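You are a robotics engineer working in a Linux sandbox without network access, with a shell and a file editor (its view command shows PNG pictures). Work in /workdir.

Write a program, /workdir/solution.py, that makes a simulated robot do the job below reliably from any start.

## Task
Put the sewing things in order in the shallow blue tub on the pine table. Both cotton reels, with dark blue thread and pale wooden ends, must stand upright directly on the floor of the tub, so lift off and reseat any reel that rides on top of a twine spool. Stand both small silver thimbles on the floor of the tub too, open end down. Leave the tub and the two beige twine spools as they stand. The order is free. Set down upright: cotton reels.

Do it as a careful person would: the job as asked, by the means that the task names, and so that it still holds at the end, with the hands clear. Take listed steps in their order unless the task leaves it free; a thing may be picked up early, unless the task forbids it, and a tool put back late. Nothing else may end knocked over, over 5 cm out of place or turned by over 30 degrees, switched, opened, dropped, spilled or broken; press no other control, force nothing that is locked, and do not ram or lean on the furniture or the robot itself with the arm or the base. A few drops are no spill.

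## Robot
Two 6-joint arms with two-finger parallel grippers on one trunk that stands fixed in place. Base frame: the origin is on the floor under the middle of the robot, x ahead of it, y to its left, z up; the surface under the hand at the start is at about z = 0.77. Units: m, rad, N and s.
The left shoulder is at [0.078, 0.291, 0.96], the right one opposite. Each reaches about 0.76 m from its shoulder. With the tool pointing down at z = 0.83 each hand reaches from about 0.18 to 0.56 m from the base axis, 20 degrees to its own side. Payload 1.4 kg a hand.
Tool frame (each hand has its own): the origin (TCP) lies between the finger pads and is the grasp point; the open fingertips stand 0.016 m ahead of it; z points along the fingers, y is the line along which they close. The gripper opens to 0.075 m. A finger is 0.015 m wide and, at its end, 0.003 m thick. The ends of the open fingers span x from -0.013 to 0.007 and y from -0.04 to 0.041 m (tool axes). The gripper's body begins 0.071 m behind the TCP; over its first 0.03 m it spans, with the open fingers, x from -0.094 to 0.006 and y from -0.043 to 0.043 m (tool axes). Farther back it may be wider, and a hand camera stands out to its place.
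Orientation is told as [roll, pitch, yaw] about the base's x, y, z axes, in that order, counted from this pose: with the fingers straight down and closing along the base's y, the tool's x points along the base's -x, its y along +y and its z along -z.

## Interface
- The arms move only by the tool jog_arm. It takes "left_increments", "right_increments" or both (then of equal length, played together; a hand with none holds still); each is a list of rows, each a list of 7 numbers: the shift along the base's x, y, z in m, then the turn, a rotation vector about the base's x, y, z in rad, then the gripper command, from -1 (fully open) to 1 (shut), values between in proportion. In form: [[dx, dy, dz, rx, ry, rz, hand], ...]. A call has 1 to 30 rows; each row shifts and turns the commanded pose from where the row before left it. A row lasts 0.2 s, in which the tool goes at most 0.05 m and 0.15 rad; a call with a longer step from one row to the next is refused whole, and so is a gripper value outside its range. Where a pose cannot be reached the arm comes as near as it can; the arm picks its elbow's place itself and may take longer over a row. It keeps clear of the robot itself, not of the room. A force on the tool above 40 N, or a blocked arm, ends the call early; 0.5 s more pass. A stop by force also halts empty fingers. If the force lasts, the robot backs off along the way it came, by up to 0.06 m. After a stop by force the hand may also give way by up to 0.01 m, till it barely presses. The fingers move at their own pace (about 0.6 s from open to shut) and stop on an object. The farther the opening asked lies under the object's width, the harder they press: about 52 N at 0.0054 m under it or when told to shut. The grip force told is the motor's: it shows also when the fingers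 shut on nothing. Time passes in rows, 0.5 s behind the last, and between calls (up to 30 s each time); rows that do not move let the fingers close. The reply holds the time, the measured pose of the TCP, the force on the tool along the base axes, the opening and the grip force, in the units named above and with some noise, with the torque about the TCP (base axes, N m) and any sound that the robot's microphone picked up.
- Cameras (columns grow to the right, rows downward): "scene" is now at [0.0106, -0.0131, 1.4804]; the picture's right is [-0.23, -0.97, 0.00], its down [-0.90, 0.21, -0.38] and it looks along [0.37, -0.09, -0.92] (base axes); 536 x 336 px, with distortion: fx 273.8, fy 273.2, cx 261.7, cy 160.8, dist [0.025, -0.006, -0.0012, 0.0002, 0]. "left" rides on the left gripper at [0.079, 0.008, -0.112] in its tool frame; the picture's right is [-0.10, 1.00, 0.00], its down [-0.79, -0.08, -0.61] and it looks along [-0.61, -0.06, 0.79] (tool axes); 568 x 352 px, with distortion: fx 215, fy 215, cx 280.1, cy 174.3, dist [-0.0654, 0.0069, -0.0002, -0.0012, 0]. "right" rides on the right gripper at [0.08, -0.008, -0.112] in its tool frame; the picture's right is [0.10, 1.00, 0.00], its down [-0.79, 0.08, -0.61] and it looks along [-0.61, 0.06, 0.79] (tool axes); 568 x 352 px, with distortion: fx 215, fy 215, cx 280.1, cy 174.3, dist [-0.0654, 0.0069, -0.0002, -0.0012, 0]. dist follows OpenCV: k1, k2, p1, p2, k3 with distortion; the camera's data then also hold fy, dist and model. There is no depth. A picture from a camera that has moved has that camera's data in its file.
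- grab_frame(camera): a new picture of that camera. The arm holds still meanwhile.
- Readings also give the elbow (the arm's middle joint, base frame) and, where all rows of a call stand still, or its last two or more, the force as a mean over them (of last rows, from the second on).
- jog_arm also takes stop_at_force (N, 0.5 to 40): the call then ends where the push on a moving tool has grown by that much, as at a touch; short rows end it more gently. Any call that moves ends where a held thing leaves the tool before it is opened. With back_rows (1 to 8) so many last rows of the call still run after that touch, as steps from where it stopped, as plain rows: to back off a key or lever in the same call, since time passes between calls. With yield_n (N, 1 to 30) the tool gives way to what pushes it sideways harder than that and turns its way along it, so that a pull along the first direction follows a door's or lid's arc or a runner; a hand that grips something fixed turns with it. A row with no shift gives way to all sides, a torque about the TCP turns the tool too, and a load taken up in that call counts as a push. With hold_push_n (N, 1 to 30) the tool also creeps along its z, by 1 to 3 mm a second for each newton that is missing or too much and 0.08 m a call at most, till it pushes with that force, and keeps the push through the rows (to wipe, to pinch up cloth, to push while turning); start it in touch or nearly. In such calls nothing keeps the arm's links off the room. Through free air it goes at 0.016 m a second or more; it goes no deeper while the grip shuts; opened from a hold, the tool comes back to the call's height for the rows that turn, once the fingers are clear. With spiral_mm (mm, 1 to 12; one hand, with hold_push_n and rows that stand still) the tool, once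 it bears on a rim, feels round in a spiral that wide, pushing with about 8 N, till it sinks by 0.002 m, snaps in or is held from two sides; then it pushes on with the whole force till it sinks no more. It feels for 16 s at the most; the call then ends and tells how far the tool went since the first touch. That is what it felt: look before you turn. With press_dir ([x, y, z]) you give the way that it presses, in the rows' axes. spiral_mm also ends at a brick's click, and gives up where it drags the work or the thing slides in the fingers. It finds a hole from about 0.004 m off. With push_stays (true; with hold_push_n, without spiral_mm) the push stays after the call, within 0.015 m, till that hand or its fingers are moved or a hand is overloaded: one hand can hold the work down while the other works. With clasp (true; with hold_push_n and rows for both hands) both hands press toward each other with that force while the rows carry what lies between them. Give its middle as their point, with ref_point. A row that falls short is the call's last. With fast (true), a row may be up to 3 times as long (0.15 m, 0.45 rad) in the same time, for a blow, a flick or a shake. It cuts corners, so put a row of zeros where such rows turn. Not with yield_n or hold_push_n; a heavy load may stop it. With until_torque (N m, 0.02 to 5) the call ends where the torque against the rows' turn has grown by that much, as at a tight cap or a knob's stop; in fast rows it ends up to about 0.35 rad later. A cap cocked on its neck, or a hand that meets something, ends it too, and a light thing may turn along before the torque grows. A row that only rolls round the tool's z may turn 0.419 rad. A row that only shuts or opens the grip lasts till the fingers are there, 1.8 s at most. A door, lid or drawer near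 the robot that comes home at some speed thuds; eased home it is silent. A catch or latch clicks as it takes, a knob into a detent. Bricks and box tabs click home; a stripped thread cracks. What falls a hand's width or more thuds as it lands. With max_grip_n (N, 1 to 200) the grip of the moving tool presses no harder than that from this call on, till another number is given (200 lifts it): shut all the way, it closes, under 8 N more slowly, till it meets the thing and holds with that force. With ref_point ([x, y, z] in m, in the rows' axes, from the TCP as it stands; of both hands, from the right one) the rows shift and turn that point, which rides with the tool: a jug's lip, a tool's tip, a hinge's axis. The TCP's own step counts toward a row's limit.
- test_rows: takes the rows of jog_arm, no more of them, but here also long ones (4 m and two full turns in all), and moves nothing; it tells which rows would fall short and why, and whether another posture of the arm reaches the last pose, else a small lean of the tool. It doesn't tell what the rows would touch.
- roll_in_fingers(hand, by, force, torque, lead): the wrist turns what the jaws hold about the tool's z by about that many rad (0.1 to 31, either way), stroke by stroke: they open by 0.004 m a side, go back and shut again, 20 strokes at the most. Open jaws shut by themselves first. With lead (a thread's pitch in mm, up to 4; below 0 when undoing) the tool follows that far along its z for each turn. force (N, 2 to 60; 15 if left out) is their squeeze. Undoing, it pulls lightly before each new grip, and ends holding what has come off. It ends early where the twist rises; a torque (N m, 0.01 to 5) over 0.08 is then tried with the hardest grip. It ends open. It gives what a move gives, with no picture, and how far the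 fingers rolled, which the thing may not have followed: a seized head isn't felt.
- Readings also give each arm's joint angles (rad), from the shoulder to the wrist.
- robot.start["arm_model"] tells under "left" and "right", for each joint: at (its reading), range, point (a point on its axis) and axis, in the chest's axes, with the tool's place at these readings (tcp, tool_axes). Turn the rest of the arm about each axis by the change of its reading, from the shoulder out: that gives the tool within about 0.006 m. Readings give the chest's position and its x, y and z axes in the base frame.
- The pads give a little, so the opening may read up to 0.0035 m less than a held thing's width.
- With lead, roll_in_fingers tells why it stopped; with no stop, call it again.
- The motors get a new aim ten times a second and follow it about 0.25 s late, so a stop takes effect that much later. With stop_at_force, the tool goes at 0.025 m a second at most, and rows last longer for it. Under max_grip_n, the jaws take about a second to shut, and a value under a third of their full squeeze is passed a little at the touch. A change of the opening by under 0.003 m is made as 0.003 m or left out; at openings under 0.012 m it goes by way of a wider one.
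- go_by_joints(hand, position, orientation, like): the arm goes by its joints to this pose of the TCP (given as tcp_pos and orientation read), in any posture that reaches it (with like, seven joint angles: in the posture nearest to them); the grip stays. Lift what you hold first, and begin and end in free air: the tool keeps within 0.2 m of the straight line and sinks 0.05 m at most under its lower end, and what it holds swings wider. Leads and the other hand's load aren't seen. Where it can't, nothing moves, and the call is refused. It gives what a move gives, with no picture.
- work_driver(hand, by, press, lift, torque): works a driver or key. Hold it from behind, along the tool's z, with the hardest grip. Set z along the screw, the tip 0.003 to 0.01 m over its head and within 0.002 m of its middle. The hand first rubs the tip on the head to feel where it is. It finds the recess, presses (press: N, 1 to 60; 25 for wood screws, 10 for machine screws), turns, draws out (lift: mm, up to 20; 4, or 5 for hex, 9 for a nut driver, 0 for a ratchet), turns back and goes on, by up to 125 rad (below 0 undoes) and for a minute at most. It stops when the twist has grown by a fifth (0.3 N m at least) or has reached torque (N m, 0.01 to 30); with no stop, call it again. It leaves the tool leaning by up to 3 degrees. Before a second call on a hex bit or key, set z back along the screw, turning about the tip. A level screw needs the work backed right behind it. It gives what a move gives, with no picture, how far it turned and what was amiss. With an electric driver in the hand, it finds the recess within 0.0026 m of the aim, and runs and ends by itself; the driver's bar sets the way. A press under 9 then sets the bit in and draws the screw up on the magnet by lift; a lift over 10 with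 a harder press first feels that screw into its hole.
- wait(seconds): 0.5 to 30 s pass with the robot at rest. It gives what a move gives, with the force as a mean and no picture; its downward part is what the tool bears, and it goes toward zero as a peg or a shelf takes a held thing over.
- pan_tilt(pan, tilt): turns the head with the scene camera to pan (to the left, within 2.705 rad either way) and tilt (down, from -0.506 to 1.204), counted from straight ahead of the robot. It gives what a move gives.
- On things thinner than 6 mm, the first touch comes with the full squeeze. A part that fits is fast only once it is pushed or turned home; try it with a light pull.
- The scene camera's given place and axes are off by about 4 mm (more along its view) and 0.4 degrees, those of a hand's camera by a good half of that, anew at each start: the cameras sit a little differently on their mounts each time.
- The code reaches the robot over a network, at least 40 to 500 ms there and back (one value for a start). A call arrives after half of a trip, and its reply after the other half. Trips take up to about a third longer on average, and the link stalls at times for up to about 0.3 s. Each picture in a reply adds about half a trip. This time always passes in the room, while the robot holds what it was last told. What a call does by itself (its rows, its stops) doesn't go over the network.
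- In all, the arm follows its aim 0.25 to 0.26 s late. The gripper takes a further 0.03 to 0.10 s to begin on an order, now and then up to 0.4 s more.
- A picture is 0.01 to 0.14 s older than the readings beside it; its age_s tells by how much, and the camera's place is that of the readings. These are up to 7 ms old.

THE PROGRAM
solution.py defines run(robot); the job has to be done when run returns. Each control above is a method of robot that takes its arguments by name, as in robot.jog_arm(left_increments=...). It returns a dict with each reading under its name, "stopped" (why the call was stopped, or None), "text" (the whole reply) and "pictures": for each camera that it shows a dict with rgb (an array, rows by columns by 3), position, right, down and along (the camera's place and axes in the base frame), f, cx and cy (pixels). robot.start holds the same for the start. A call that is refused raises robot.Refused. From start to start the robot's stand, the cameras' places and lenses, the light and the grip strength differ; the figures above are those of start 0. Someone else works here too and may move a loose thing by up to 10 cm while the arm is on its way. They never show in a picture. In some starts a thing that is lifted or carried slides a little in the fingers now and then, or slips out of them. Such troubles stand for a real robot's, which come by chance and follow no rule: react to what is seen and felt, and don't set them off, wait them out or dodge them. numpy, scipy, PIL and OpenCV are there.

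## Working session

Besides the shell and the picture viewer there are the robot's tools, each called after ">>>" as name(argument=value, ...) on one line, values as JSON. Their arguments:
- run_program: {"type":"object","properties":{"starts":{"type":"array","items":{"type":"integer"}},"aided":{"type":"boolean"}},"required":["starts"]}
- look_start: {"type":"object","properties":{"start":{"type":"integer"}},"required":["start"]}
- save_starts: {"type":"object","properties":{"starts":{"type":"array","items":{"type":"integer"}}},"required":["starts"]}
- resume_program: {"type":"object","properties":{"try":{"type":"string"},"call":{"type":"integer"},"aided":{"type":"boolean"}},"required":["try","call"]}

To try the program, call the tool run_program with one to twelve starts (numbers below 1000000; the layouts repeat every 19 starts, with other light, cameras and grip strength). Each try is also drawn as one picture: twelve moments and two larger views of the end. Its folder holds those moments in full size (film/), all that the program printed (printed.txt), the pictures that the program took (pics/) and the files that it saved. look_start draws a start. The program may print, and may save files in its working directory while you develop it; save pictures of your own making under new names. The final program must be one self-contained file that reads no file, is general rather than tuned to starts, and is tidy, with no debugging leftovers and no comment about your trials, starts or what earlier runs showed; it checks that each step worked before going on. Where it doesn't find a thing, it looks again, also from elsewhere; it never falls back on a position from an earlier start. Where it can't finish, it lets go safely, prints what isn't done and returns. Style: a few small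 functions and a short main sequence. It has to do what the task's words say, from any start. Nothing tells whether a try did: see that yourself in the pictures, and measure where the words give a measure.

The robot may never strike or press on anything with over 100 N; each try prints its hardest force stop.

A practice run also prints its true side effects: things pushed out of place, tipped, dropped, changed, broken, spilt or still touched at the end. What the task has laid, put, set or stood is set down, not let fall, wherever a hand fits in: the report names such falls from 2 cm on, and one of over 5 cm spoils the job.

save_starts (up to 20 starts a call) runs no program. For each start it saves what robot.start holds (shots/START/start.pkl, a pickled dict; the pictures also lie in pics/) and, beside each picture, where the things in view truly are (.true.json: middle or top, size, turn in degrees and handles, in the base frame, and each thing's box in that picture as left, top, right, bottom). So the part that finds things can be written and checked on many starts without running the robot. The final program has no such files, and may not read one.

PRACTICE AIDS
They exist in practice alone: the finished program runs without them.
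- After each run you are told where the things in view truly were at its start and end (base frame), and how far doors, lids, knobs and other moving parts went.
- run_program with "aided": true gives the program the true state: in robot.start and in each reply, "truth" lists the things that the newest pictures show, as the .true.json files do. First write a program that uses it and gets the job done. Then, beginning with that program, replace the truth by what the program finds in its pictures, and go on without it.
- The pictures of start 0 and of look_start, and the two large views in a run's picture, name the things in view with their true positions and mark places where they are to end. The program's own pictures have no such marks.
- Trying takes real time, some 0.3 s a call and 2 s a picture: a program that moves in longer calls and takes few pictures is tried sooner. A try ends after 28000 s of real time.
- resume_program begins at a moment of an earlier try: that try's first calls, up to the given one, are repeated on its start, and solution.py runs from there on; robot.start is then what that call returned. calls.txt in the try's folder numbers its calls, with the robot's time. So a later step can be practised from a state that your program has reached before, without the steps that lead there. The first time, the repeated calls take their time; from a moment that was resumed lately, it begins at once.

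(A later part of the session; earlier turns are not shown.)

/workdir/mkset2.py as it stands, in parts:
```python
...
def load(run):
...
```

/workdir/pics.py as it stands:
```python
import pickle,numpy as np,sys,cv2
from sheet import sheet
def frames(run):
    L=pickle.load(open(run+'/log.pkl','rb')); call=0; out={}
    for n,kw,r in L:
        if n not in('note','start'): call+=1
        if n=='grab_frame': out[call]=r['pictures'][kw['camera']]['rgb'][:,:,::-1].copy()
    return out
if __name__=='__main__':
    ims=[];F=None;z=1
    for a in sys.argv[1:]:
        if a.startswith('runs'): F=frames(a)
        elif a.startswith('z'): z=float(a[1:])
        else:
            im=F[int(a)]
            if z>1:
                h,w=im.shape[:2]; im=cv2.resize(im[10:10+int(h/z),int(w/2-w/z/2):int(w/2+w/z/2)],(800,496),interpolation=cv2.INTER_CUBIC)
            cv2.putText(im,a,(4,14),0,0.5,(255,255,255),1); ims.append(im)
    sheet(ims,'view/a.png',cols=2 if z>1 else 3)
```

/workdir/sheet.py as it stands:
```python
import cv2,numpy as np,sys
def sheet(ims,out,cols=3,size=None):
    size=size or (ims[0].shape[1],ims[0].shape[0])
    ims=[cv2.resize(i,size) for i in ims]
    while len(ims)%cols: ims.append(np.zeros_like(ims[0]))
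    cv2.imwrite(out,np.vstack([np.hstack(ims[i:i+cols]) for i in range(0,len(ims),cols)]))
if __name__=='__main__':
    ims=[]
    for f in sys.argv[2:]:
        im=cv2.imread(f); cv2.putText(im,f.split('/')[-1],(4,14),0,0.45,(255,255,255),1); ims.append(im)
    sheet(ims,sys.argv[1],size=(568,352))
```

>>> run_program(starts=[100,101,102,103,104,105], aided=true)

```text
start 100: the program crashed; ended at 160 s after 91 calls; force stops 0; side effects: cotton reel tipped; twine spool is still touched; cotton reel was let fall 4 cm into its place; picture: runs/016_start100/film.png
truly, at the start (base frame, m): cotton reel middle [0.368, -0.062, 0.826], turned 90.0 degrees; tablet tub top [0.4, -0.01, 0.774], turned 90.0 degrees; cotton reel middle [0.32, -0.17, 0.786], turned 90.0 degrees; thimble middle [0.34, 0.15, 0.781], turned 90.0 degrees; thimble middle [0.44, 0.15, 0.781], turned 90.0 degrees; twine spool middle [0.368, -0.062, 0.792], turned 90.0 degrees; tablet tub middle [0.4, -0.01, 0.785], turned 90.0 degrees; twine spool middle [0.432, -0.062, 0.792], turned 90.0 degrees
truly, at the end (base frame, m): cotton reel middle [0.406, -0.04, 0.788], turned 144.0 degrees; tablet tub top [0.403, -0.017, 0.774], turned 90.0 degrees; cotton reel middle [0.32, -0.17, 0.786], turned 90.0 degrees; thimble middle [0.34, 0.15, 0.781], turned 90.0 degrees; thimble middle [0.44, 0.15, 0.781], turned 90.0 degrees; tablet tub middle [0.403, -0.017, 0.785], turned 90.0 degrees; twine spool middle [0.436, -0.07, 0.792], turned 90.0 degrees; twine spool middle [0.371, -0.069, 0.792], turned 90.0 degrees; first chair middle [0.48, -0.289, 0.425], turned -180.0 degrees
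practice drop cotton reel 0.31
Trying again: the cotton reel slipped out
Trying again: the fingers did not get round the cotton reel
Traceback (most recent call last):
  File "solution.py", line 836, in run
    try: _run(p)
         ~~~~^^^
  File "solution.py", line 788, in run
    tub, things = survey(robot, arms, thorough=stuck > 1)
                  ~~~~~~^^^^^^^^^^^^^^^^^^^^^^^^^^^^^^^^^
  File "solution.py", line 648, in survey
    tub, spots = overview(robot, arms)
                 ~~~~~~~~^^^^^^^^^^^^^
  File "solution.py", line 636, in overview
    arm.park()
    ~~~~~~~~^^
  File "solution.py", line 486, in park
    self.rise()
    ~~~~~~~~~^^
  File "solution.py", line 476, in rise
    self.go(np.r_[self.pos[:2], TRAVEL], self.rot, step=.012)
    ~~~~~~~^^^^^^^^^^^^^^^^^^^^^^^^^^^^^^^^^^^^^^^^^^^^^^^^^^
  File "solution.py", line 458, in go
    self.glide(self.as_read(pos, rot), UP * (.008 if rising else -.004), np.eye(3), step)
    ~~~~~~~~~~^^^^^^^^^^^^^^^^^^^^^^^^^^^^^^^^^^^^^^^^^^^^^^^^^^^^^^^^^^^^^^^^^^^^^^^^^^^
  File "solution.py", line 453, in glide
    self.jog([(pos + s * shift + lead, lag @ turn(s * twist) @ rot) for s in shares])
    ~~~~~~~~^^^^^^^^^^^^^^^^^^^^^^^^^^^^^^^^^^^^^^^^^^^^^^^^^^^^^^^^^^^^^^^^^^^^^^^^^
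  File "solution.py", line 440, in jog
    reply = self.robot.jog_arm(**{self.side + "_increments": rows[i:i + 30]}, **options)
  File "solution.py", line 832, in call
    r = getattr(self._r, name)(**kw); _LOG.append((name, kw, r)); return r
Refused: row 1 steps farther than a row can; nothing moved

start 101: the program ran to its end; ended at 510 s after 232 calls; force stops 0; side effects: cotton reel tipped; cotton reel was dropped, not set down; cotton reel was let fall 5 cm into its place; picture: runs/016_start101/film.png
truly, at the start (base frame, m): cotton reel middle [0.468, -0.062, 0.826], turned 90.0 degrees; tablet tub top [0.5, -0.01, 0.774], turned 90.0 degrees; cotton reel middle [0.42, -0.17, 0.786], turned 90.0 degrees; thimble middle [0.44, 0.15, 0.781], turned 90.0 degrees; thimble middle [0.54, 0.15, 0.781], turned 90.0 degrees; twine spool middle [0.468, -0.062, 0.792], turned 90.0 degrees; tablet tub middle [0.5, -0.01, 0.785], turned 90.0 degrees; twine spool middle [0.532, -0.062, 0.792], turned 90.0 degrees
truly, at the end (base frame, m): cotton reel middle [0.521, -0.033, 0.788], turned 130.0 degrees; tablet tub top [0.5, -0.01, 0.774], turned 90.0 degrees; cotton reel middle [0.473, -0.01, 0.79], turned 70.0 degrees; thimble middle [0.529, 0.04, 0.785], turned 110.0 degrees; thimble middle [0.472, 0.04, 0.785], turned 100.0 degrees; twine spool middle [0.468, -0.062, 0.792], turned 90.0 degrees; twine spool middle [0.532, -0.062, 0.792], turned 90.0 degrees
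practice drop cotton reel 0.18
Trying again: the cotton reel slipped out
Not done: 1 cotton reel(s) not seen upright on the tub's floor

start 102: the program crashed; ended at 13 s after 16 calls; force stops 0; side effects: none; picture: runs/016_start102/film.png
truly, at the start (base frame, m): cotton reel middle [0.418, -0.062, 0.826], turned 90.0 degrees; tablet tub top [0.45, -0.01, 0.774], turned 90.0 degrees; cotton reel middle [0.37, -0.17, 0.786], turned 90.0 degrees; thimble middle [0.39, 0.15, 0.781], turned 90.0 degrees; thimble middle [0.49, 0.15, 0.781], turned 90.0 degrees; tablet tub middle [0.45, -0.01, 0.785], turned 90.0 degrees; twine spool middle [0.418, -0.062, 0.792], turned 90.0 degrees; twine spool middle [0.482, -0.062, 0.792], turned 90.0 degrees
truly, at the end (base frame, m): cotton reel middle [0.418, -0.062, 0.826], turned 90.0 degrees; tablet tub top [0.45, -0.01, 0.774], turned 90.0 degrees; cotton reel middle [0.37, -0.17, 0.786], turned 90.0 degrees; thimble middle [0.39, 0.15, 0.781], turned 90.0 degrees; thimble middle [0.49, 0.15, 0.781], turned 90.0 degrees; tablet tub middle [0.45, -0.01, 0.785], turned 90.0 degrees; twine spool middle [0.418, -0.062, 0.792], turned 90.0 degrees; twine spool middle [0.482, -0.062, 0.792], turned 90.0 degrees
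Trying again: the left arm stopped short
Trying again: the left arm stopped short
Trying again: the left arm stopped short
Trying again: the left arm stopped short
Trying again: the left arm stopped short
Trying again: the left arm stopped short
Trying again: the left arm stopped short
Trying again: the left arm stopped short
Trying again: the left arm stopped short
Trying again: the left arm stopped short
Trying again: the left arm stopped short
Trying again: the left arm stopped short
Trying again: the left arm stopped short
Trying again: the left arm stopped short
Trying again: the left arm stopped short
Traceback (most recent call last):
  File "solution.py", line 836, in run
    try: _run(p)
         ~~~~^^^
  File "solution.py", line 797, in run
    arm.park()
    ~~~~~~~~^^
  File "solution.py", line 488, in park
    self.go(np.array([.28, .36 * self.sign, .98]), DOWN)
    ~~~~~~~^^^^^^^^^^^^^^^^^^^^^^^^^^^^^^^^^^^^^^^^^^^^^
  File "solution.py", line 458, in go
    self.glide(self.as_read(pos, rot), UP * (.008 if rising else -.004), np.eye(3), step)
    ~~~~~~~~~~^^^^^^^^^^^^^^^^^^^^^^^^^^^^^^^^^^^^^^^^^^^^^^^^^^^^^^^^^^^^^^^^^^^^^^^^^^^
  File "solution.py", line 453, in glide
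    self.jog([(pos + s * shift + lead, lag @ turn(s * twist) @ rot) for s in shares])
    ~~~~~~~~^^^^^^^^^^^^^^^^^^^^^^^^^^^^^^^^^^^^^^^^^^^^^^^^^^^^^^^^^^^^^^^^^^^^^^^^^
  File "solution.py", line 444, in jog
    raise Setback(f"the {self.side} arm stopped short")
<run_path>.Setback: the left arm stopped short

start 103: the program ran to its end; ended at 338 s after 201 calls; force stops 0; side effects: none; picture: runs/016_start103/film.png
truly, at the start (base frame, m): cotton reel middle [0.418, -0.012, 0.826], turned 90.0 degrees; tablet tub top [0.45, 0.04, 0.774], turned 90.0 degrees; cotton reel middle [0.37, -0.12, 0.786], turned 90.0 degrees; thimble middle [0.39, 0.2, 0.781], turned 90.0 degrees; thimble middle [0.49, 0.2, 0.781], turned 90.0 degrees; tablet tub middle [0.45, 0.04, 0.785], turned 90.0 degrees; twine spool middle [0.418, -0.012, 0.792], turned 90.0 degrees; twine spool middle [0.482, -0.012, 0.792], turned 90.0 degrees
truly, at the end (base frame, m): cotton reel middle [0.42, 0.042, 0.79], turned 95.0 degrees; tablet tub top [0.45, 0.04, 0.774], turned 90.0 degrees; cotton reel middle [0.475, 0.041, 0.79], turned 80.0 degrees; thimble middle [0.421, 0.091, 0.785], turned 110.0 degrees; thimble middle [0.478, 0.09, 0.785], turned 100.0 degrees; tablet tub middle [0.45, 0.04, 0.785], turned 90.0 degrees; twine spool middle [0.418, -0.012, 0.792], turned 89.0 degrees; twine spool middle [0.482, -0.012, 0.792], turned 90.0 degrees
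practice drop cotton reel 0.06
Done.

start 104: the program ran to its end; ended at 812 s after 405 calls; force stops 0; side effects: thimble tipped; cotton reel was dropped, not set down; cotton reel was let fall 5 cm into its place; picture: runs/016_start104/film.png
truly, at the start (base frame, m): cotton reel middle [0.368, -0.062, 0.826], turned 90.0 degrees; tablet tub top [0.4, -0.01, 0.774], turned 90.0 degrees; cotton reel middle [0.32, -0.17, 0.786], turned 90.0 degrees; thimble middle [0.34, 0.15, 0.781], turned 90.0 degrees; thimble middle [0.44, 0.15, 0.781], turned 90.0 degrees; twine spool middle [0.368, -0.062, 0.792], turned 90.0 degrees; twine spool middle [0.432, -0.062, 0.792], turned 90.0 degrees; tablet tub middle [0.4, -0.01, 0.785], turned 90.0 degrees
truly, at the end (base frame, m): cotton reel middle [0.37, -0.01, 0.79], turned 70.0 degrees; tablet tub top [0.4, -0.01, 0.774], turned 90.0 degrees; cotton reel middle [0.431, -0.014, 0.79], turned 92.0 degrees; thimble middle [0.369, 0.032, 0.782], turned 104.0 degrees; thimble middle [0.429, 0.04, 0.785], turned 90.0 degrees; twine spool middle [0.368, -0.062, 0.792], turned 90.0 degrees; twine spool middle [0.432, -0.062, 0.792], turned 90.0 degrees; tablet tub middle [0.4, -0.01, 0.785], turned 90.0 degrees
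practice drop cotton reel 0.97
Trying again: the cotton reel slipped out
practice drop thimble 0.49
Trying again: the thimble slipped out
Trying again: the thimble is no longer where it was
Trying again: the thimble is no longer where it was
Trying again: the thimble is no longer where it was
Trying again: the thimble is no longer where it was
Trying again: the thimble is no longer where it was
Trying again: the thimble is no longer where it was
Trying again: the thimble is no longer where it was
Trying again: the fingers missed the thimble
Trying again: the thimble is no longer where it was
Not done: 1 thimble(s) not seen upright on the tub's floor

start 105: the program ran to its end; ended at 451 s after 237 calls; force stops 0; side effects: cotton reel was dropped, not set down; cotton reel was let fall 5 cm into its place; picture: runs/016_start105/film.png
truly, at the start (base frame, m): cotton reel middle [0.468, -0.062, 0.826], turned 90.0 degrees; tablet tub top [0.5, -0.01, 0.774], turned 90.0 degrees; cotton reel middle [0.42, -0.17, 0.786], turned 90.0 degrees; thimble middle [0.44, 0.15, 0.781], turned 90.0 degrees; thimble middle [0.54, 0.15, 0.781], turned 90.0 degrees; twine spool middle [0.468, -0.062, 0.792], turned 90.0 degrees; twine spool middle [0.532, -0.062, 0.792], turned 90.0 degrees; tablet tub middle [0.5, -0.01, 0.785], turned 90.0 degrees
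truly, at the end (base frame, m): cotton reel middle [0.471, -0.008, 0.79], turned 80.0 degrees; tablet tub top [0.5, -0.01, 0.774], turned 90.0 degrees; cotton reel middle [0.511, -0.031, 0.79], turned 97.0 degrees; thimble middle [0.528, 0.04, 0.785], turned 110.0 degrees; thimble middle [0.47, 0.04, 0.785], turned 130.0 degrees; twine spool middle [0.468, -0.062, 0.792], turned 90.0 degrees; twine spool middle [0.532, -0.062, 0.792], turned 90.0 degrees
Trying again: the cotton reel is no longer where it was
practice drop cotton reel 0.88
Trying again: the cotton reel slipped out
Done.
```

```bash
cd /workdir && python - <<'EOF'
import pickle,numpy as np,glob
np.set_printoptions(suppress=True,precision=3,linewidth=220)
L=pickle.load(open('runs/016_start102/log.pkl','rb'))
s=L[0][2]
for a in('left','right'): print(a,s[a+'_tcp_pos'],s[a+'_orientation'],s[a+'_joint angles'],s[a+'_finger_gap'])
for n,kw,r in L[1:3]: print(n,len(list(kw.values())[0]),r['text'][:1500]); print('stopped',r['stopped'])
print([ (j['range']) for j in s['arm_model']['left']['joints']] if 'joints' in s['arm_model']['left'] else s['arm_model']['left'])
R=[]
for d in sorted(glob.glob('shots/*'),key=lambda s:int(s.split('/')[1])):
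    s=pickle.load(open(d+'/start.pkl','rb'))
    for a in('left','right'):
        sg=1 if a=='left' else -1
        R.append([int(d[6:]),sg,*np.array(s[a+'_tcp_pos'])*[1,sg,1],*s[a+'_orientation'],*s[a+'_joint angles'],s[a+'_finger_gap']])
R=np.array(R); print(np.percentile(R,[0,5,25,50,75,95,100],axis=0)[:,2:])
odd=R[(abs(R[:,5:8]).max(1)>.1)|(R[:,3]>.45)|(R[:,2]<.2)]; print(len(odd),len(R)); print(odd[:40])
EOF
```

```text
left [0.2924, 0.1587, 1.0313] [-0.009, -0.002, -0.004] [0.469, 0.161, 0.0, 1.447, 1.529, 1.564, 0.466] 0.0749
right [0.2657, -0.4555, 1.0019] [-0.012, 0.002, -0.002] [-0.55, 0.082, 0.0, 1.653, 1.401, 1.583, -0.55] 0.0749
jog_arm 9 time_s: 0.8
left_tcp_pos: [0.2931, 0.1609, 1.0312]
left_orientation: [-0.009, 0.0, -0.004]
left_wrist_force: [1.8, -1.7, 1.0]
left_ft_torque: [0.01, -0.01, 0.05]
left_finger_gap: 0.0749
left_finger_force: 0.0
left_joint angles: [0.463, 0.161, 0.0, 1.447, 1.531, 1.564, 0.459]
left_elbow: [0.1159, 0.2717, 1.2208]
left hand out of reach, approached as far as the arm can: row 1 (row 1: joint 4 at its end (1 is at the shoulder); short by 0.005 m and 0.0 rad)
right_tcp_pos: [0.2658, -0.4556, 1.0019]
right_orientation: [-0.012, 0.002, -0.002]
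right_wrist_force: [-0.8, 0.0, -0.2]
right_ft_torque: [-0.01, -0.02, 0.0]
right_finger_gap: 0.0749
right_finger_force: 0.0
right_joint angles: [-0.55, 0.082, 0.0, 1.653, 1.401, 1.583, -0.55]
right_elbow: [0.095, -0.322, 1.223]
left joints allow a turn about the tool's z of: [2.618, -1.571]
chest position: [0.0001, 0.0, 0.96]
chest axes: [[1.0, 0.0, 0.0], [0.0, 1.0, 0.0], [0.0, 0.0, 1.0]]
head pan, tilt: [-0.164, 1.108]
stopped None
jog_arm 9 time_s: 1.6
left_tcp_pos: [0.293, 0.163, 1.032]
left_orientation: [-0.009, -0.005, 0.0]
left_wrist_force: [2.9, -2.9, 2.8]
left_ft_torque: [-0.06, 0.04, 0.04]
left_finger_gap: 0.0749
left_finger_force: 0.0
left_joint angles: [0.456, 0.152, 0.0, 1.452, 1.529, 1.564, 0.456]
left_elbow: [0.1139, 0.274, 1.2209]
left hand out of reach, approached as far as the arm can: row 1 (row 1: joint 4 at its end (1 is at the shoulder); short by 0.007 m and 0.0 rad)
right_tcp_pos: [0.2658, -0.4556, 1.0019]
right_orientation: [-0.012, 0.002, -0.002]
right_wrist_force: [-1.0, 0.0, -0.2]
right_ft_torque: [0.03, -0.01, 0.01]
right_finger_gap: 0.0749
right_finger_force: 0.1
right_joint angles: [-0.55, 0.082, 0.0, 1.653, 1.401, 1.583, -0.55]
right_elbow: [0.095, -0.322, 1.223]
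left joints allow a turn about the tool's z of: [2.618, -1.571]
chest position: [0.0001, 0.0, 0.96]
chest axes: [[1.0, 0.0, 0.0], [0.0, 1.0, 0.0], [0.0, 0.0, 1.0]]
head pan, tilt: [-0.164, 1.108]
stopped None
{'at': [0.46949, 0.1604, 0.0, 1.4467, 1.52891, 1.56382, 0.46548], 'range': [[-2.58309, 3.01942], [-1.53589, 2.05949], [0.0, 0.0], [0.03491, 3.05433], [-1.53589, 1.53589], [0.03491, 3.10669], [-2.05949, 2.05949]], 'point': [[0.06, 0.3, -0.0409], [0.0778, 0.2909, 0.0], [0.0778, 0.2909, 0.0], [0.1154, 0.2718, 0.2606], [0.3357, 0.1601, 0.3116], [0.3713, 0.142, 0.2379], [0.3362, 0.1596, 0.2023]], 'axis': [[0.0, 0.0, -1.0], [0.4525, 0.8918, 0.0], [0.0, 0.0, 0.0], [0.4525, 0.8918, 0.0], [0.4525, 0.8918, 0.0], [0.8918, -0.4525, 0.0055], [-0.0017, 0.0088, 1.0]], 'slides': [False, False, False, False, False, False, False], 'tcp': [0.2924, 0.1586, 0.0713], 'tool_axes': [[-1.0, 0.0041, -0.0017], [0.0041, 1.0, -0.0088], [0.0017, -0.0088, -1.0]]}
[[ 0.248  0.081  0.963 -0.016 -0.021 -0.007 -0.559  0.077  0.     1.381  1.25   1.56  -0.555  0.075]
 [ 0.262  0.102  0.966 -0.012 -0.01  -0.004 -0.553  0.091  0.     1.436  1.262  1.562 -0.552  0.075]
 [ 0.287  0.124  0.968 -0.009 -0.003 -0.002  0.32   0.137  0.     1.511  1.292  1.564  0.32   0.075]
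 [ 0.303  0.145  0.968 -0.005  0.     0.     0.496  0.212  0.     1.559  1.309  1.566  0.495  0.075]
 [ 0.313  0.19   1.001  0.005  0.002  0.002  0.538  0.276  0.     1.646  1.421  1.578  0.536  0.075]
 [ 0.347  0.456  1.022  0.01   0.005  0.005  0.678  0.32   0.     1.787  1.491  1.583  0.675  0.075]
 [ 0.35   0.458  1.031  0.014  0.009  0.007  0.73   0.391  0.     1.791  1.529  1.585  0.726  0.075]]
20 158
[[  2.     -1.      0.266   0.456   1.013  -0.012  -0.002  -0.002  -0.553   0.084   0.      1.606   1.443   1.58   -0.552   0.075]
 [  6.     -1.      0.266   0.458   0.966  -0.011   0.007  -0.002  -0.559   0.091   0.      1.787   1.264   1.583  -0.555   0.075]
 [102.     -1.      0.266   0.456   1.002  -0.012   0.002  -0.002  -0.55    0.082   0.      1.653   1.401   1.583  -0.55    0.075]
 [109.     -1.      0.266   0.457   0.965  -0.009   0.007  -0.004  -0.557   0.091   0.      1.791   1.262   1.583  -0.552   0.075]
 [110.     -1.      0.266   0.456   1.02   -0.014   0.     -0.002  -0.552   0.091   0.      1.571   1.473   1.583  -0.55    0.075]
 [111.     -1.      0.267   0.458   0.966  -0.009   0.003  -0.004  -0.559   0.093   0.      1.785   1.264   1.58   -0.555   0.075]
 [112.     -1.      0.267   0.457   0.966  -0.009   0.004  -0.004  -0.553   0.091   0.      1.789   1.26    1.58   -0.55    0.075]
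 [117.     -1.      0.265   0.456   0.966  -0.002   0.009   0.     -0.553   0.091   0.      1.791   1.269   1.578  -0.553   0.075]
 [123.     -1.      0.267   0.455   1.024  -0.011   0.     -0.004  -0.548   0.094   0.      1.553   1.489   1.58   -0.545   0.075]
 [124.     -1.      0.266   0.456   0.999  -0.013  -0.001  -0.002  -0.553   0.079   0.      1.669   1.386   1.58   -0.552   0.075]
 [127.     -1.      0.267   0.455   1.022  -0.01    0.     -0.005  -0.548   0.093   0.      1.559   1.484   1.58   -0.545   0.075]
 [129.     -1.      0.266   0.455   1.021  -0.01   -0.003  -0.002  -0.552   0.089   0.      1.571   1.473   1.578  -0.55    0.075]
 [131.     -1.      0.267   0.455   0.999  -0.011   0.     -0.005  -0.552   0.082   0.      1.663   1.389   1.58   -0.546   0.075]
 [132.     -1.      0.266   0.455   1.015  -0.01    0.      0.     -0.552   0.087   0.      1.595   1.452   1.58   -0.55    0.075]
 [140.     -1.      0.267   0.457   0.966  -0.01    0.005  -0.002  -0.553   0.091   0.      1.785   1.264   1.583  -0.553   0.075]
 [147.     -1.      0.266   0.456   0.996  -0.014   0.     -0.005  -0.553   0.08    0.      1.681   1.375   1.583  -0.55    0.075]
 [148.     -1.      0.267   0.456   0.966  -0.005   0.003  -0.002  -0.555   0.091   0.      1.785   1.265   1.576  -0.553   0.075]
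 [150.     -1.      0.268   0.457   0.965  -0.009   0.002  -0.005  -0.555   0.093   0.      1.789   1.257   1.58   -0.55    0.075]
 [151.     -1.      0.267   0.456   1.022  -0.011   0.      0.     -0.552   0.093   0.      1.562   1.48    1.58   -0.552   0.075]
 [159.     -1.      0.267   0.457   0.966  -0.009   0.006  -0.002  -0.553   0.093   0.      1.787   1.262   1.581  -0.553   0.075]]
```

View /workdir/runs/016_start102/film.png

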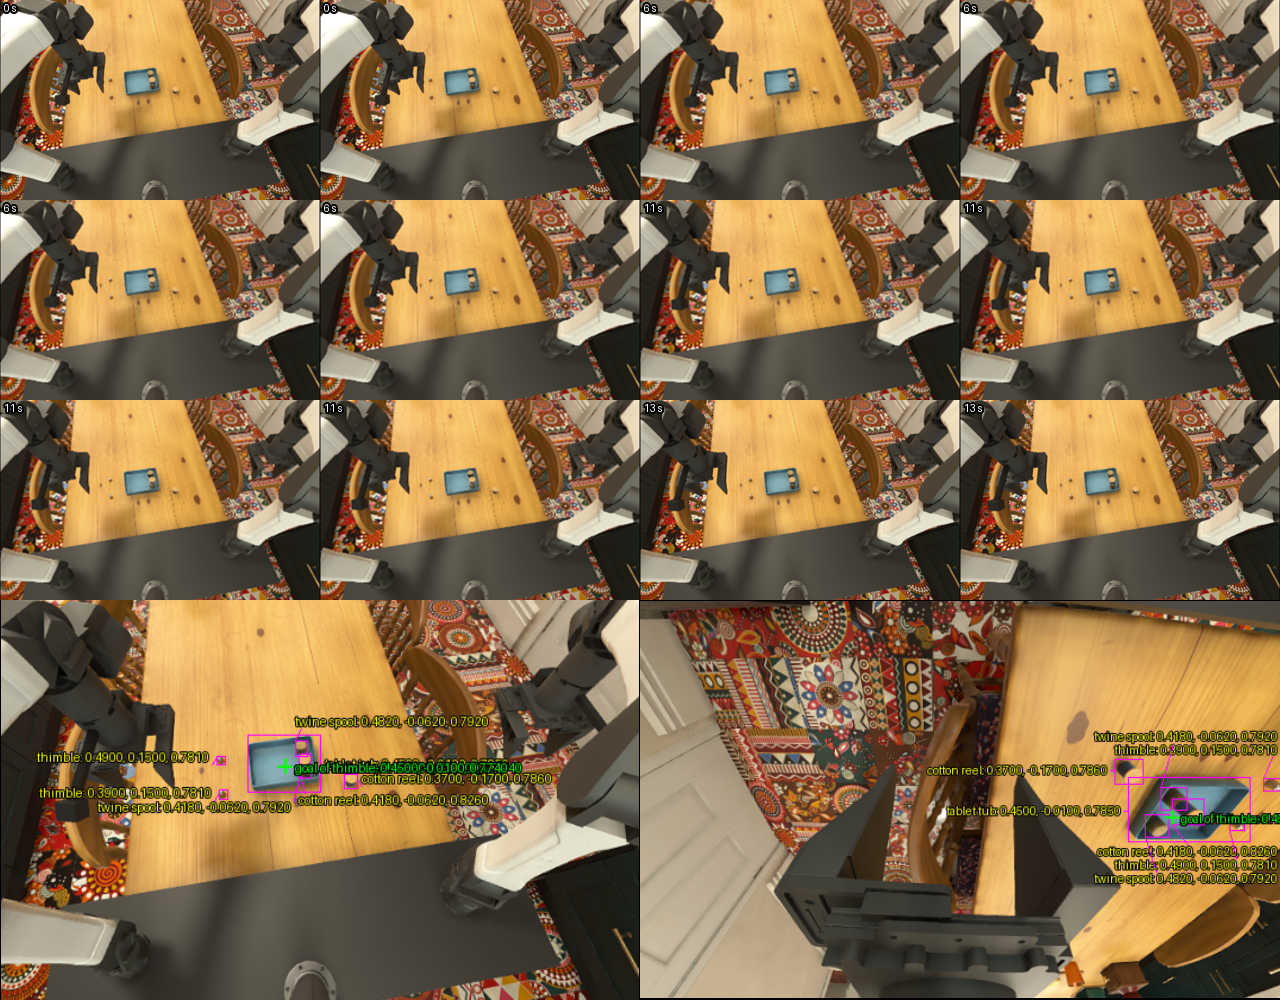

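```bash
cd /workdir && python story.py runs/016_start100 42 95 j | grep -vE "look|^(5|6|7)[0-9]   jog" | cut -c1-230; python pics.py z2 runs/016_start100 $(python - <<'EOF'
from pics import frames
F=frames('runs/016_start100'); k=sorted(F); print(*[c for c in k if 52<c<64][:3],*k[-3:])
EOF
)
```

```text
42   jog r 75.3 (360,-49,839) [ 0.056 -0.323  0.459] elb 1.862 gap 0.0272 
42   held (-4,0,12) [-0.259  0.    -0.966]
42 goal ('(372,-10,774)', 'h5 l14', np.float64(0.0792))
43   jog r 76.7 (356,-51,860) [ 0.052 -0.307  0.463] elb 1.82 gap 0.0272 
44   jog r 78.9 (356,-37,865) [ 0.07  -0.876  0.428] elb 2.412 gap 0.0272 
45   jog r 80.3 (356,-37,865) [ 0.07  -0.876  0.428] elb 2.412 gap 0.0371 
46   jog r 83.5 (356,-37,865) [ 0.072 -0.88   0.423] elb 2.414 gap 0.0 
47   jog r 86.0 (361,1,864) [ 0.07  -0.309  0.108] elb 1.618 gap 0.0 
48   jog r 87.5 (363,4,843) [ 0.073 -0.314  0.105] elb 1.651 gap 0.0 
49    TRUTH [('cotton r', '(404,-33,789)', 90)]
53 == ROUND tub off (8,1,0)
53 spots ['(319,-170)', '(442,154)', '(343,154)']
62 find 3.1s ++++ spoo up 0.36 (1,0,0) | spoo up 0.28 (1,0,0) | reel lie58 0.21 (0,1,-1)
68 find 0.6s +++ reel up 0.25 (2,-4,0)
75 find 0.5s +++ thim up 0.29 (-2,0,0)
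80   jog l 146.2 (317,147,884) [-0.059 -0.257  0.185] elb 2.112 gap 0.075 
81 find 0.5s +++ thim up 0.31 (-2,1,0)
81 grip 0.4s reel lie58 0.21 (0,1,-1) ('left', 'h58 l-35', np.float64(0.0335))
82   jog l 151.1 (406,-32,879) [-0.053  0.646  1.009] elb 1.232 gap 0.049 
83   jog l 153.0 (409,-34,841) [-0.059  0.646  1.011] elb 1.281 gap 0.049 
84   refine fit reel lie54 0.21 (1,-2,-1)
85   jog l 154.6 (406,-33,832) [-0.028  0.663  1.031] elb 1.278 gap 0.049 
86    TRUTH [('cotton r', '(404,-34,789)', 90)]
86   refine NOFIT reel lie55 0.23 (0,0,-1)
87   jog l 156.4 (407,-34,830) [-0.033  0.689  1.018] elb 1.258 gap 0.049 
88   jog l 158.2 (409,-38,828) [-0.066  0.716  0.995] elb 1.267 gap 0.049 
89    TRUTH [('cotton r', '(406,-39,789)', 90), ('twine sp', '(434,-68,792)', 0), ('tablet t', '(402,-15,785)', 0), ('twine sp', '(370,-67,792)', 0)]
89   triang reel lie55 0.23 (-1,5,0) moved (0,0,0)
90   jog l 160.2 (410,-39,826) [-0.07   0.716  0.996] elb 1.267 gap 0.049 
```

View /workdir/view/a.png

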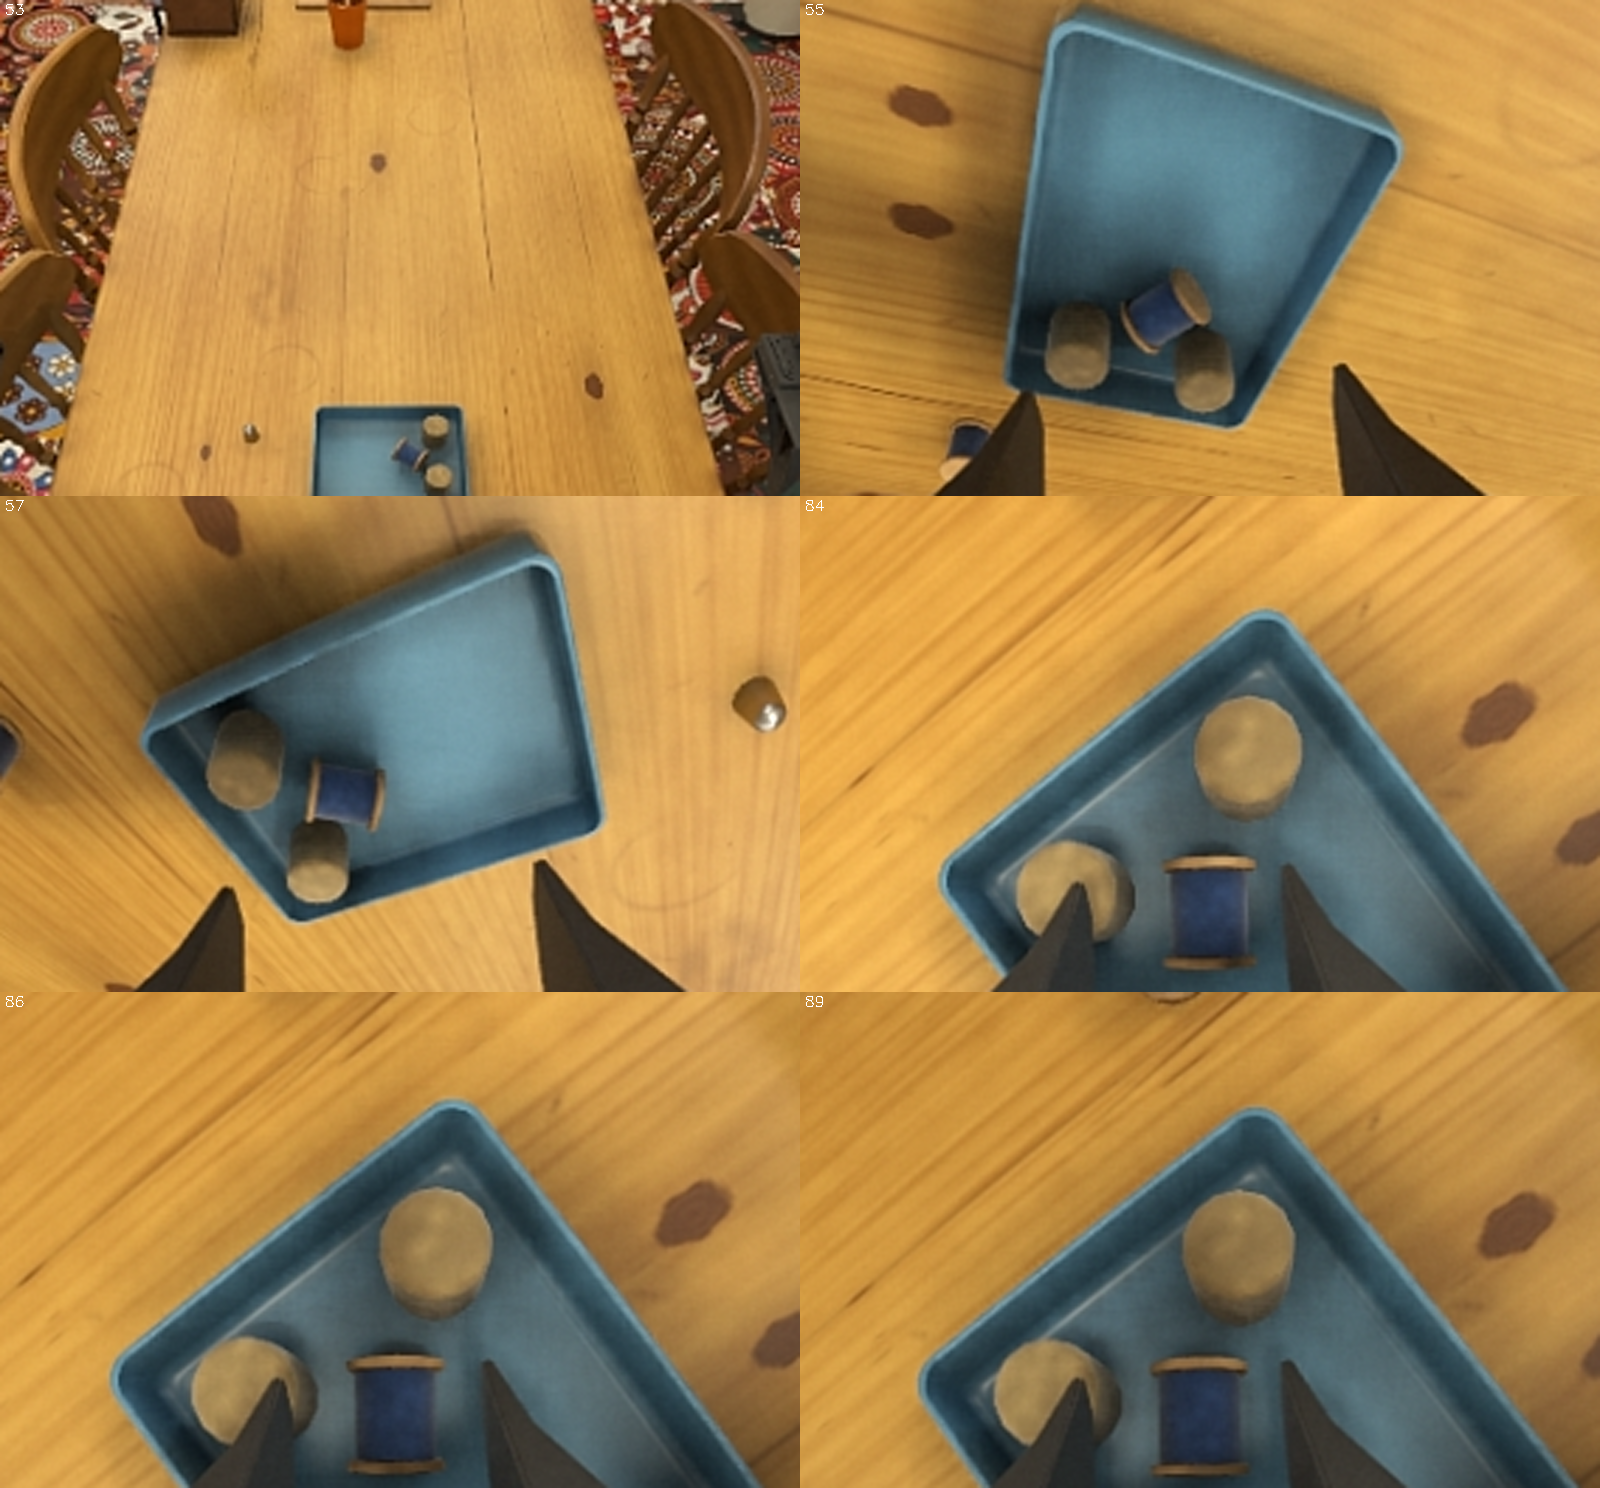

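```bash
cd /workdir && python story.py runs/016_start104 170 330 | grep -vE "spots" | cut -c1-200 | head -60; python pics.py z2 runs/016_start104 $(python story.py runs/016_start104 225 400 | grep refine | head -6 | cut -d' ' -f1)
```

```text
170   held (-1,0,11) [-0.256  0.    -0.967]
170 goal ('(372,40,774)', 'h5 l14', np.float64(0.0786))
177    TRUTH [('thimble', '(456,144,778)', 98)]
181 == ROUND tub off (1,3,0)
190 find 3.1s ++++ reel up 0.33 (0,0,0) | spoo up 0.30 (1,0,0) | spoo up 0.30 (1,0,0) | reel up 0.28 (1,0,0) | thim up 0.25 (1,0,0)
197 find 0.7s +++ thim up 0.15 (-1,3,3) | thim lie-40 0.12 FALSE(470,146,778)
197 grip 0.7s thim up 0.15 (-1,3,3) ('left', 'h-5 l14', np.float64(0.0623))
200   refine fit thim up 0.16 (-4,-3,3)
202   refine NOFIT thim up 0.15 (-5,-3,3)
205   triang thim up 0.15 (-2,-3,0) moved (2,0,-3)
206   held (-3,0,14) [-0.259 -0.    -0.966]
206 goal ('(372,40,774)', 'h5 l14', np.float64(0.08))
210    TRUTH [('thimble', '(376,41,819)', 97)]
210   hold fit (0,0,0) 0 gap 0.0178
212    TRUTH [('thimble', '(375,40,807)', 97)]
212   hold fit (0,0,0) 0 gap 0.0178
219    TRUTH [('thimble', '(373,40,782)', 98)]
219 == ROUND tub off (1,3,0)
228 find 3.5s ++++ reel up 0.32 (0,0,0) | spoo up 0.31 (0,0,0) | spoo up 0.30 (1,0,0) | reel up 0.27 (1,0,0) | thim up 0.25 (1,0,0) | thim lie168 0.15 (-3,-2,0)
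228 grip 0.9s thim lie168 0.15 (-3,-2,0) ('left', 'h-11 l45', np.float64(0.0282))
232   refine fit thim lie-176 0.13 (-1,-4,0)
234   refine NOFIT thim lie-155 0.04 (9,-2,0)
238 == ROUND tub off (1,3,0)
247 find 3.4s ++++ reel up 0.33 (0,0,0) | spoo up 0.30 (0,0,0) | reel up 0.29 (1,0,0) | spoo up 0.28 (1,0,0) | thim up 0.24 (1,0,0) | thim lie170 0.16 (-3,-2,0) | thim lie6 0.13 (8,8,0)
247 grip 0.8s thim lie170 0.16 (-3,-2,0) ('left', 'h-9 l45', np.float64(0.0302))
251   refine fit thim lie178 0.09 (-1,-4,0)
253   refine NOFIT thim lie104 0.00 FALSE(359,23,782)
257 == ROUND tub off (1,3,0)
266 find 3.5s ++++ reel up 0.32 (0,0,0) | spoo up 0.30 (0,0,0) | spoo up 0.29 (1,0,0) | reel up 0.28 (1,0,0) | thim up 0.26 (1,0,0) | thim lie168 0.16 (-3,-2,0) | thim lie6 0.14 (8,7,0)
266 grip 0.9s thim lie168 0.16 (-3,-2,0) ('left', 'h-11 l45', np.float64(0.025))
270   refine fit thim lie179 0.12 (-2,-3,0)
272   refine NOFIT thim lie105 0.00 FALSE(358,24,782)
276 == ROUND tub off (1,3,0)
285 find 3.5s ++++ reel up 0.33 (0,0,0) | spoo up 0.29 (0,0,0) | spoo up 0.29 (0,0,0) | reel up 0.27 (1,0,0) | thim up 0.25 (1,0,0) | thim lie170 0.15 (-3,-3,0) | thim lie5 0.12 (8,8,0)
285 grip 0.9s thim lie170 0.15 (-3,-3,0) ('left', 'h-9 l45', np.float64(0.0285))
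289   refine fit thim lie-175 0.09 (0,-3,0)
291   refine NOFIT thim lie-170 0.04 (9,-2,0)
295 == ROUND tub off (1,3,0)
304 find 3.7s ++++ reel up 0.32 (0,0,0) | spoo up 0.30 (0,0,0) | reel up 0.30 (1,0,0) | spoo up 0.28 (1,0,0) | thim up 0.25 (1,0,0) | thim lie169 0.15 (-3,-2,0)
304 grip 1.1s thim lie169 0.15 (-3,-2,0) ('left', 'h-10 l45', np.float64(0.0301))
308   refine fit thim lie178 0.11 (-1,-3,0)
310   refine NOFIT thim lie104 0.00 FALSE(359,24,782)
314 == ROUND tub off (1,3,0)
323 find 3.6s ++++ reel up 0.33 (0,0,0) | spoo up 0.30 (0,0,0) | spoo up 0.30 (1,0,0) | reel up 0.29 (1,0,0) | thim up 0.25 (1,0,0) | thim lie166 0.15 (-3,-2,0)
323 grip 0.9s thim lie166 0.15 (-3,-2,0) ('left', 'h-13 l45', np.float64(0.0229))
327   refine fit thim lie-179 0.14 (-2,-3,0)
329   refine NOFIT thim lie-126 0.05 (11,0,0)
```

View /workdir/view/a.png

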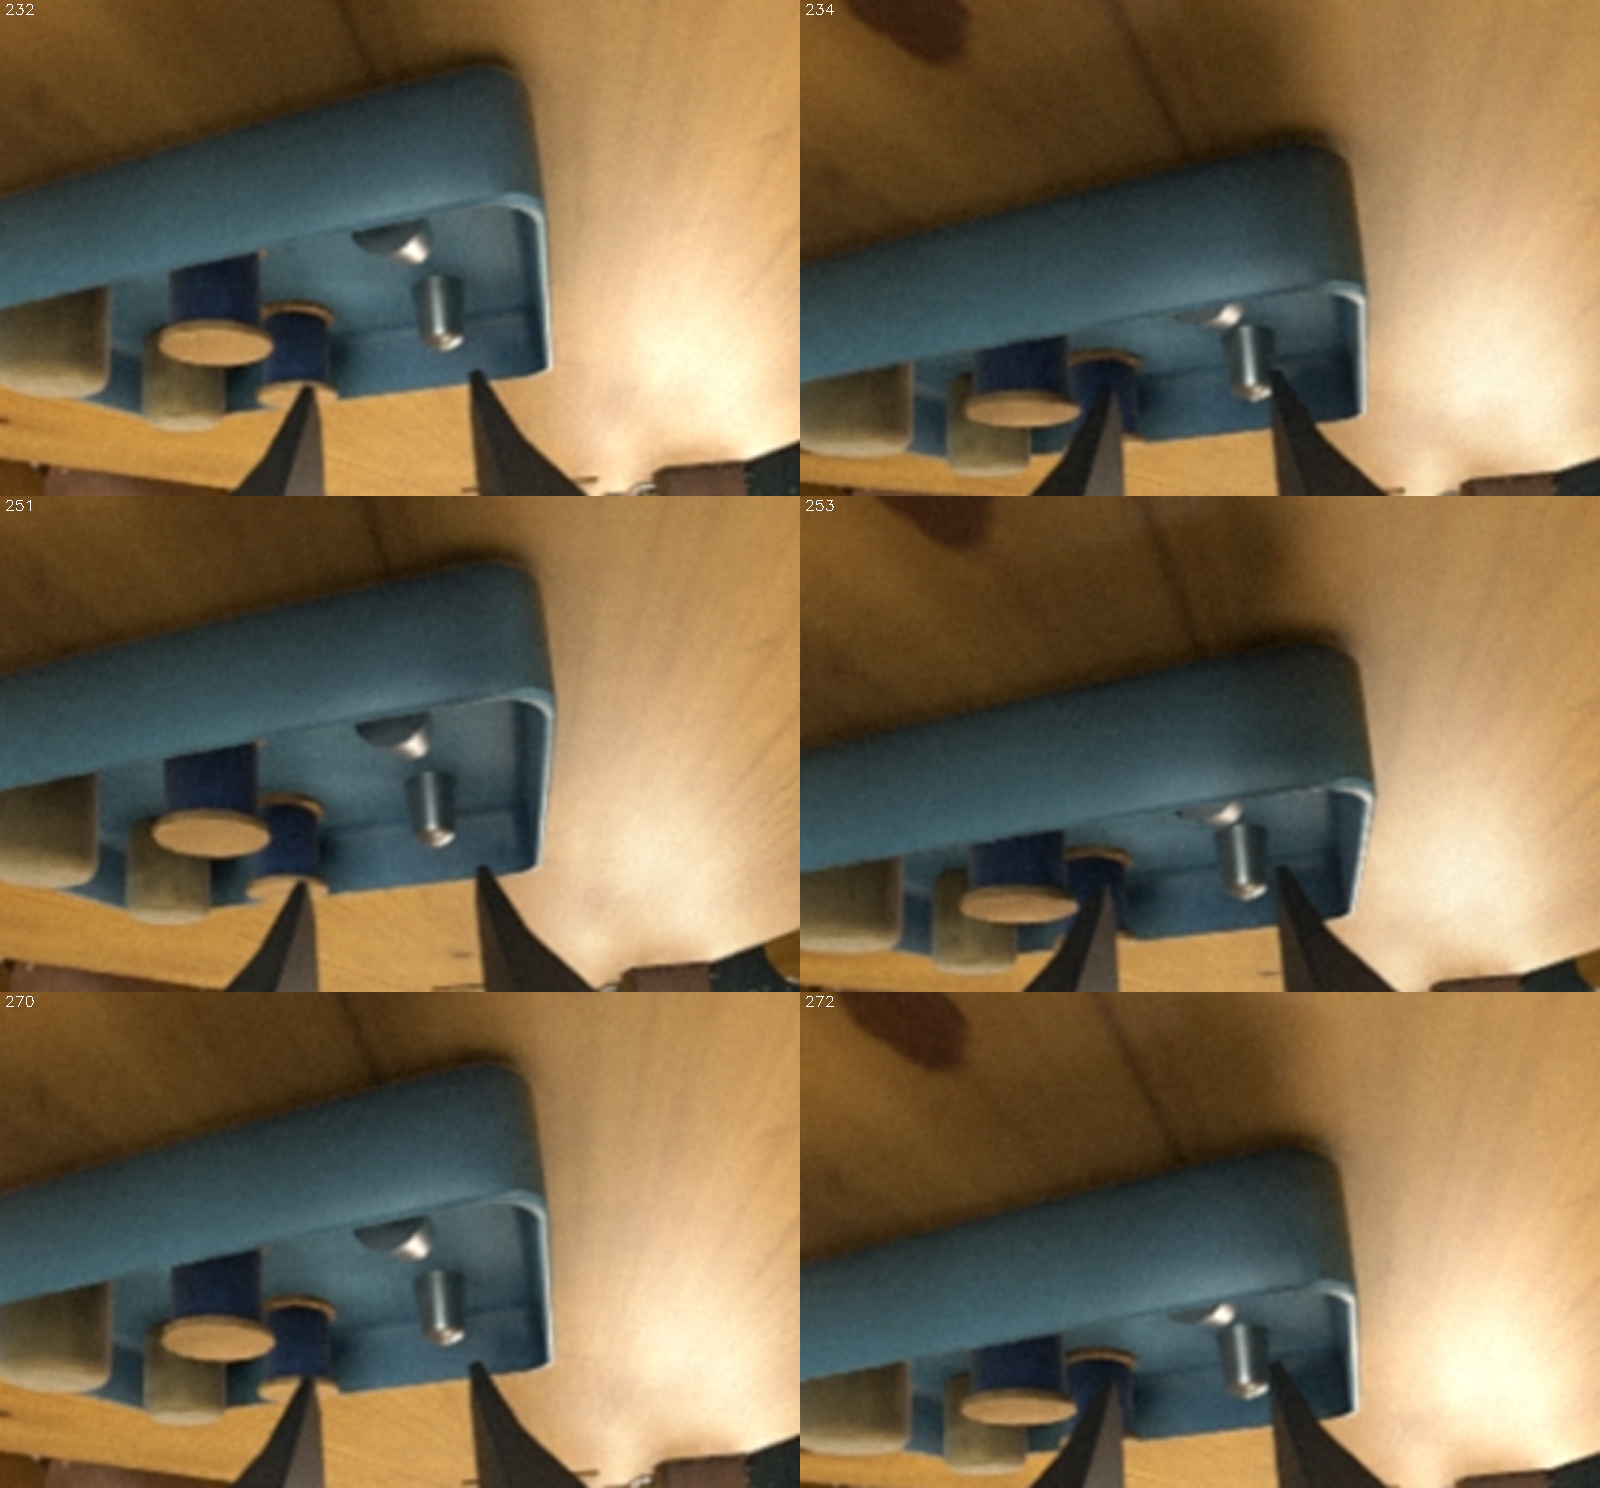

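```bash
cd /workdir && cat > t28.py <<'EOF'
import pickle,numpy as np,glob
import prog as P
from scipy.spatial.transform import Rotation as Ro
np.set_printoptions(suppress=True,precision=1,linewidth=200)
R=[]
for run in sorted(glob.glob('runs/01[0156]_*')):
    if run.endswith('102'): continue
    L=pickle.load(open(run+'/log.pkl','rb')); s=L[0][2]; call=0
    rd=lambda r,a:(np.array(r[a+'_tcp_pos']),Ro.from_euler('xyz',r[a+'_orientation']))
    aim={a:rd(s,a) for a in('left','right')}
    for n,kw,r in L:
        if n not in('note','start'): call+=1
        if n!='jog_arm': continue
        a='left' if 'left_increments' in kw else 'right'; p,q=aim[a]
        for row in kw[a+'_increments']: p=p+row[:3]; q=Ro.from_rotvec(row[3:6])*q
        aim[a]=p,q; m,o=rd(r,a)
        if r['stopped'] or 'out of reach' in r['text']: aim[a]=m,o; print('stop',run,call); continue
        if m[2]<.87: R.append((run[5:],call,(p-m)*1000,np.degrees((q*o.inv()).magnitude()),np.array(r[a+'_wrist_force'])))
ok=[r for r in R if r[0]!='016_start100']
print(len(ok),np.percentile([r[2] for r in ok],[0,1,50,99,100],axis=0),np.percentile([r[3] for r in ok],[50,99,100]),np.percentile([r[4] for r in ok],[0,1,50,99,100],axis=0),sep='\n')
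for r in sorted(ok,key=lambda r:r[2][2])[:6]: print(*r)
for r in R:
    if r[0]=='016_start100' and r[1]>80: print(*r)
L=pickle.load(open('runs/016_start104/log.pkl','rb'))
seen=set()
for n,kw,r in L:
    if n=='grab_frame':
        for t in r['truth']:
            if t.get('tilt',0)>60 and str(t['centre']) not in seen: seen.add(str(t['centre'])); print(t)
EOF
python t28.py | cut -c1-330
```

```text
1497
[[ -5.9  -4.4 -12.9]
 [ -4.4  -3.2  -9.7]
 [ -1.4   0.2  -5. ]
 [  4.    3.9  12.5]
 [  6.1   6.5  14.6]]
[0.7 1.4 1.8]
[[-9.8 -7.8 -3.8]
 [-6.3 -5.4 -3. ]
 [-0.3  0.   1.3]
 [ 4.5  4.8  3.2]
 [ 6.7  9.5  4.6]]
011_start18 231 [ -3.5   5.5 -12.9] 1.2775065720123495 [-2.8  5.2  3.1]
011_start18 229 [ -3.3  -0.2 -12.8] 0.6480751424197556 [-2.1  4.8  4. ]
011_start19 89 [ -2.4   2.2 -11.8] 0.9683672299805072 [ 1.  -2.2  4.6]
011_start19 91 [ -1.3   5.1 -11.5] 1.41726550403882 [-1.9  3.9  1.9]
011_start21 178 [ -0.9   2.  -11. ] 1.0229656936604337 [0.  0.3 1.9]
011_start21 183 [ -0.8   4.8 -10.9] 0.8900143142073984 [-0.5  0.4  2.1]
016_start100 83 [-3.   0.4 -5.6] 0.9384259618321026 [-3.8  1.1  2.2]
016_start100 85 [-2.2  2.4 -7.8] 1.1975705391216036 [-3.   0.4  1.2]
016_start100 87 [ -2.5   5.6 -21.6] 2.568755962711616 [-3.3  1.   5.2]
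016_start100 88 [ -4.5  12.5 -43.3] 6.59003765604171 [-7.3  4.2 10.8]
016_start100 90 [ -7.1  20.5 -63.6] 10.723713033151517 [-2.2  2.9 14.7]
{'name': 'thimble', 'centre': [0.456, 0.144, 0.778], 'size': [0.019, 0.019, 0.022], 'yaw': 63.0, 'tilt': 98, 'foot_top_z': [0.764, 0.792]}
{'name': 'thimble', 'centre': [0.376, 0.041, 0.819], 'size': [0.019, 0.019, 0.022], 'yaw': 97.0, 'tilt': 97, 'foot_top_z': [0.805, 0.833]}
{'name': 'thimble', 'centre': [0.375, 0.04, 0.807], 'size': [0.019, 0.019, 0.022], 'yaw': 98.0, 'tilt': 97, 'foot_top_z': [0.793, 0.821]}
{'name': 'thimble', 'centre': [0.373, 0.04, 0.782], 'size': [0.019, 0.019, 0.022], 'yaw': 98.0, 'tilt': 98, 'foot_top_z': [0.768, 0.796]}
{'name': 'thimble', 'centre': [0.369, 0.032, 0.782], 'size': [0.019, 0.019, 0.022], 'yaw': 104.0, 'tilt': 98, 'foot_top_z': [0.77, 0.794]}
```

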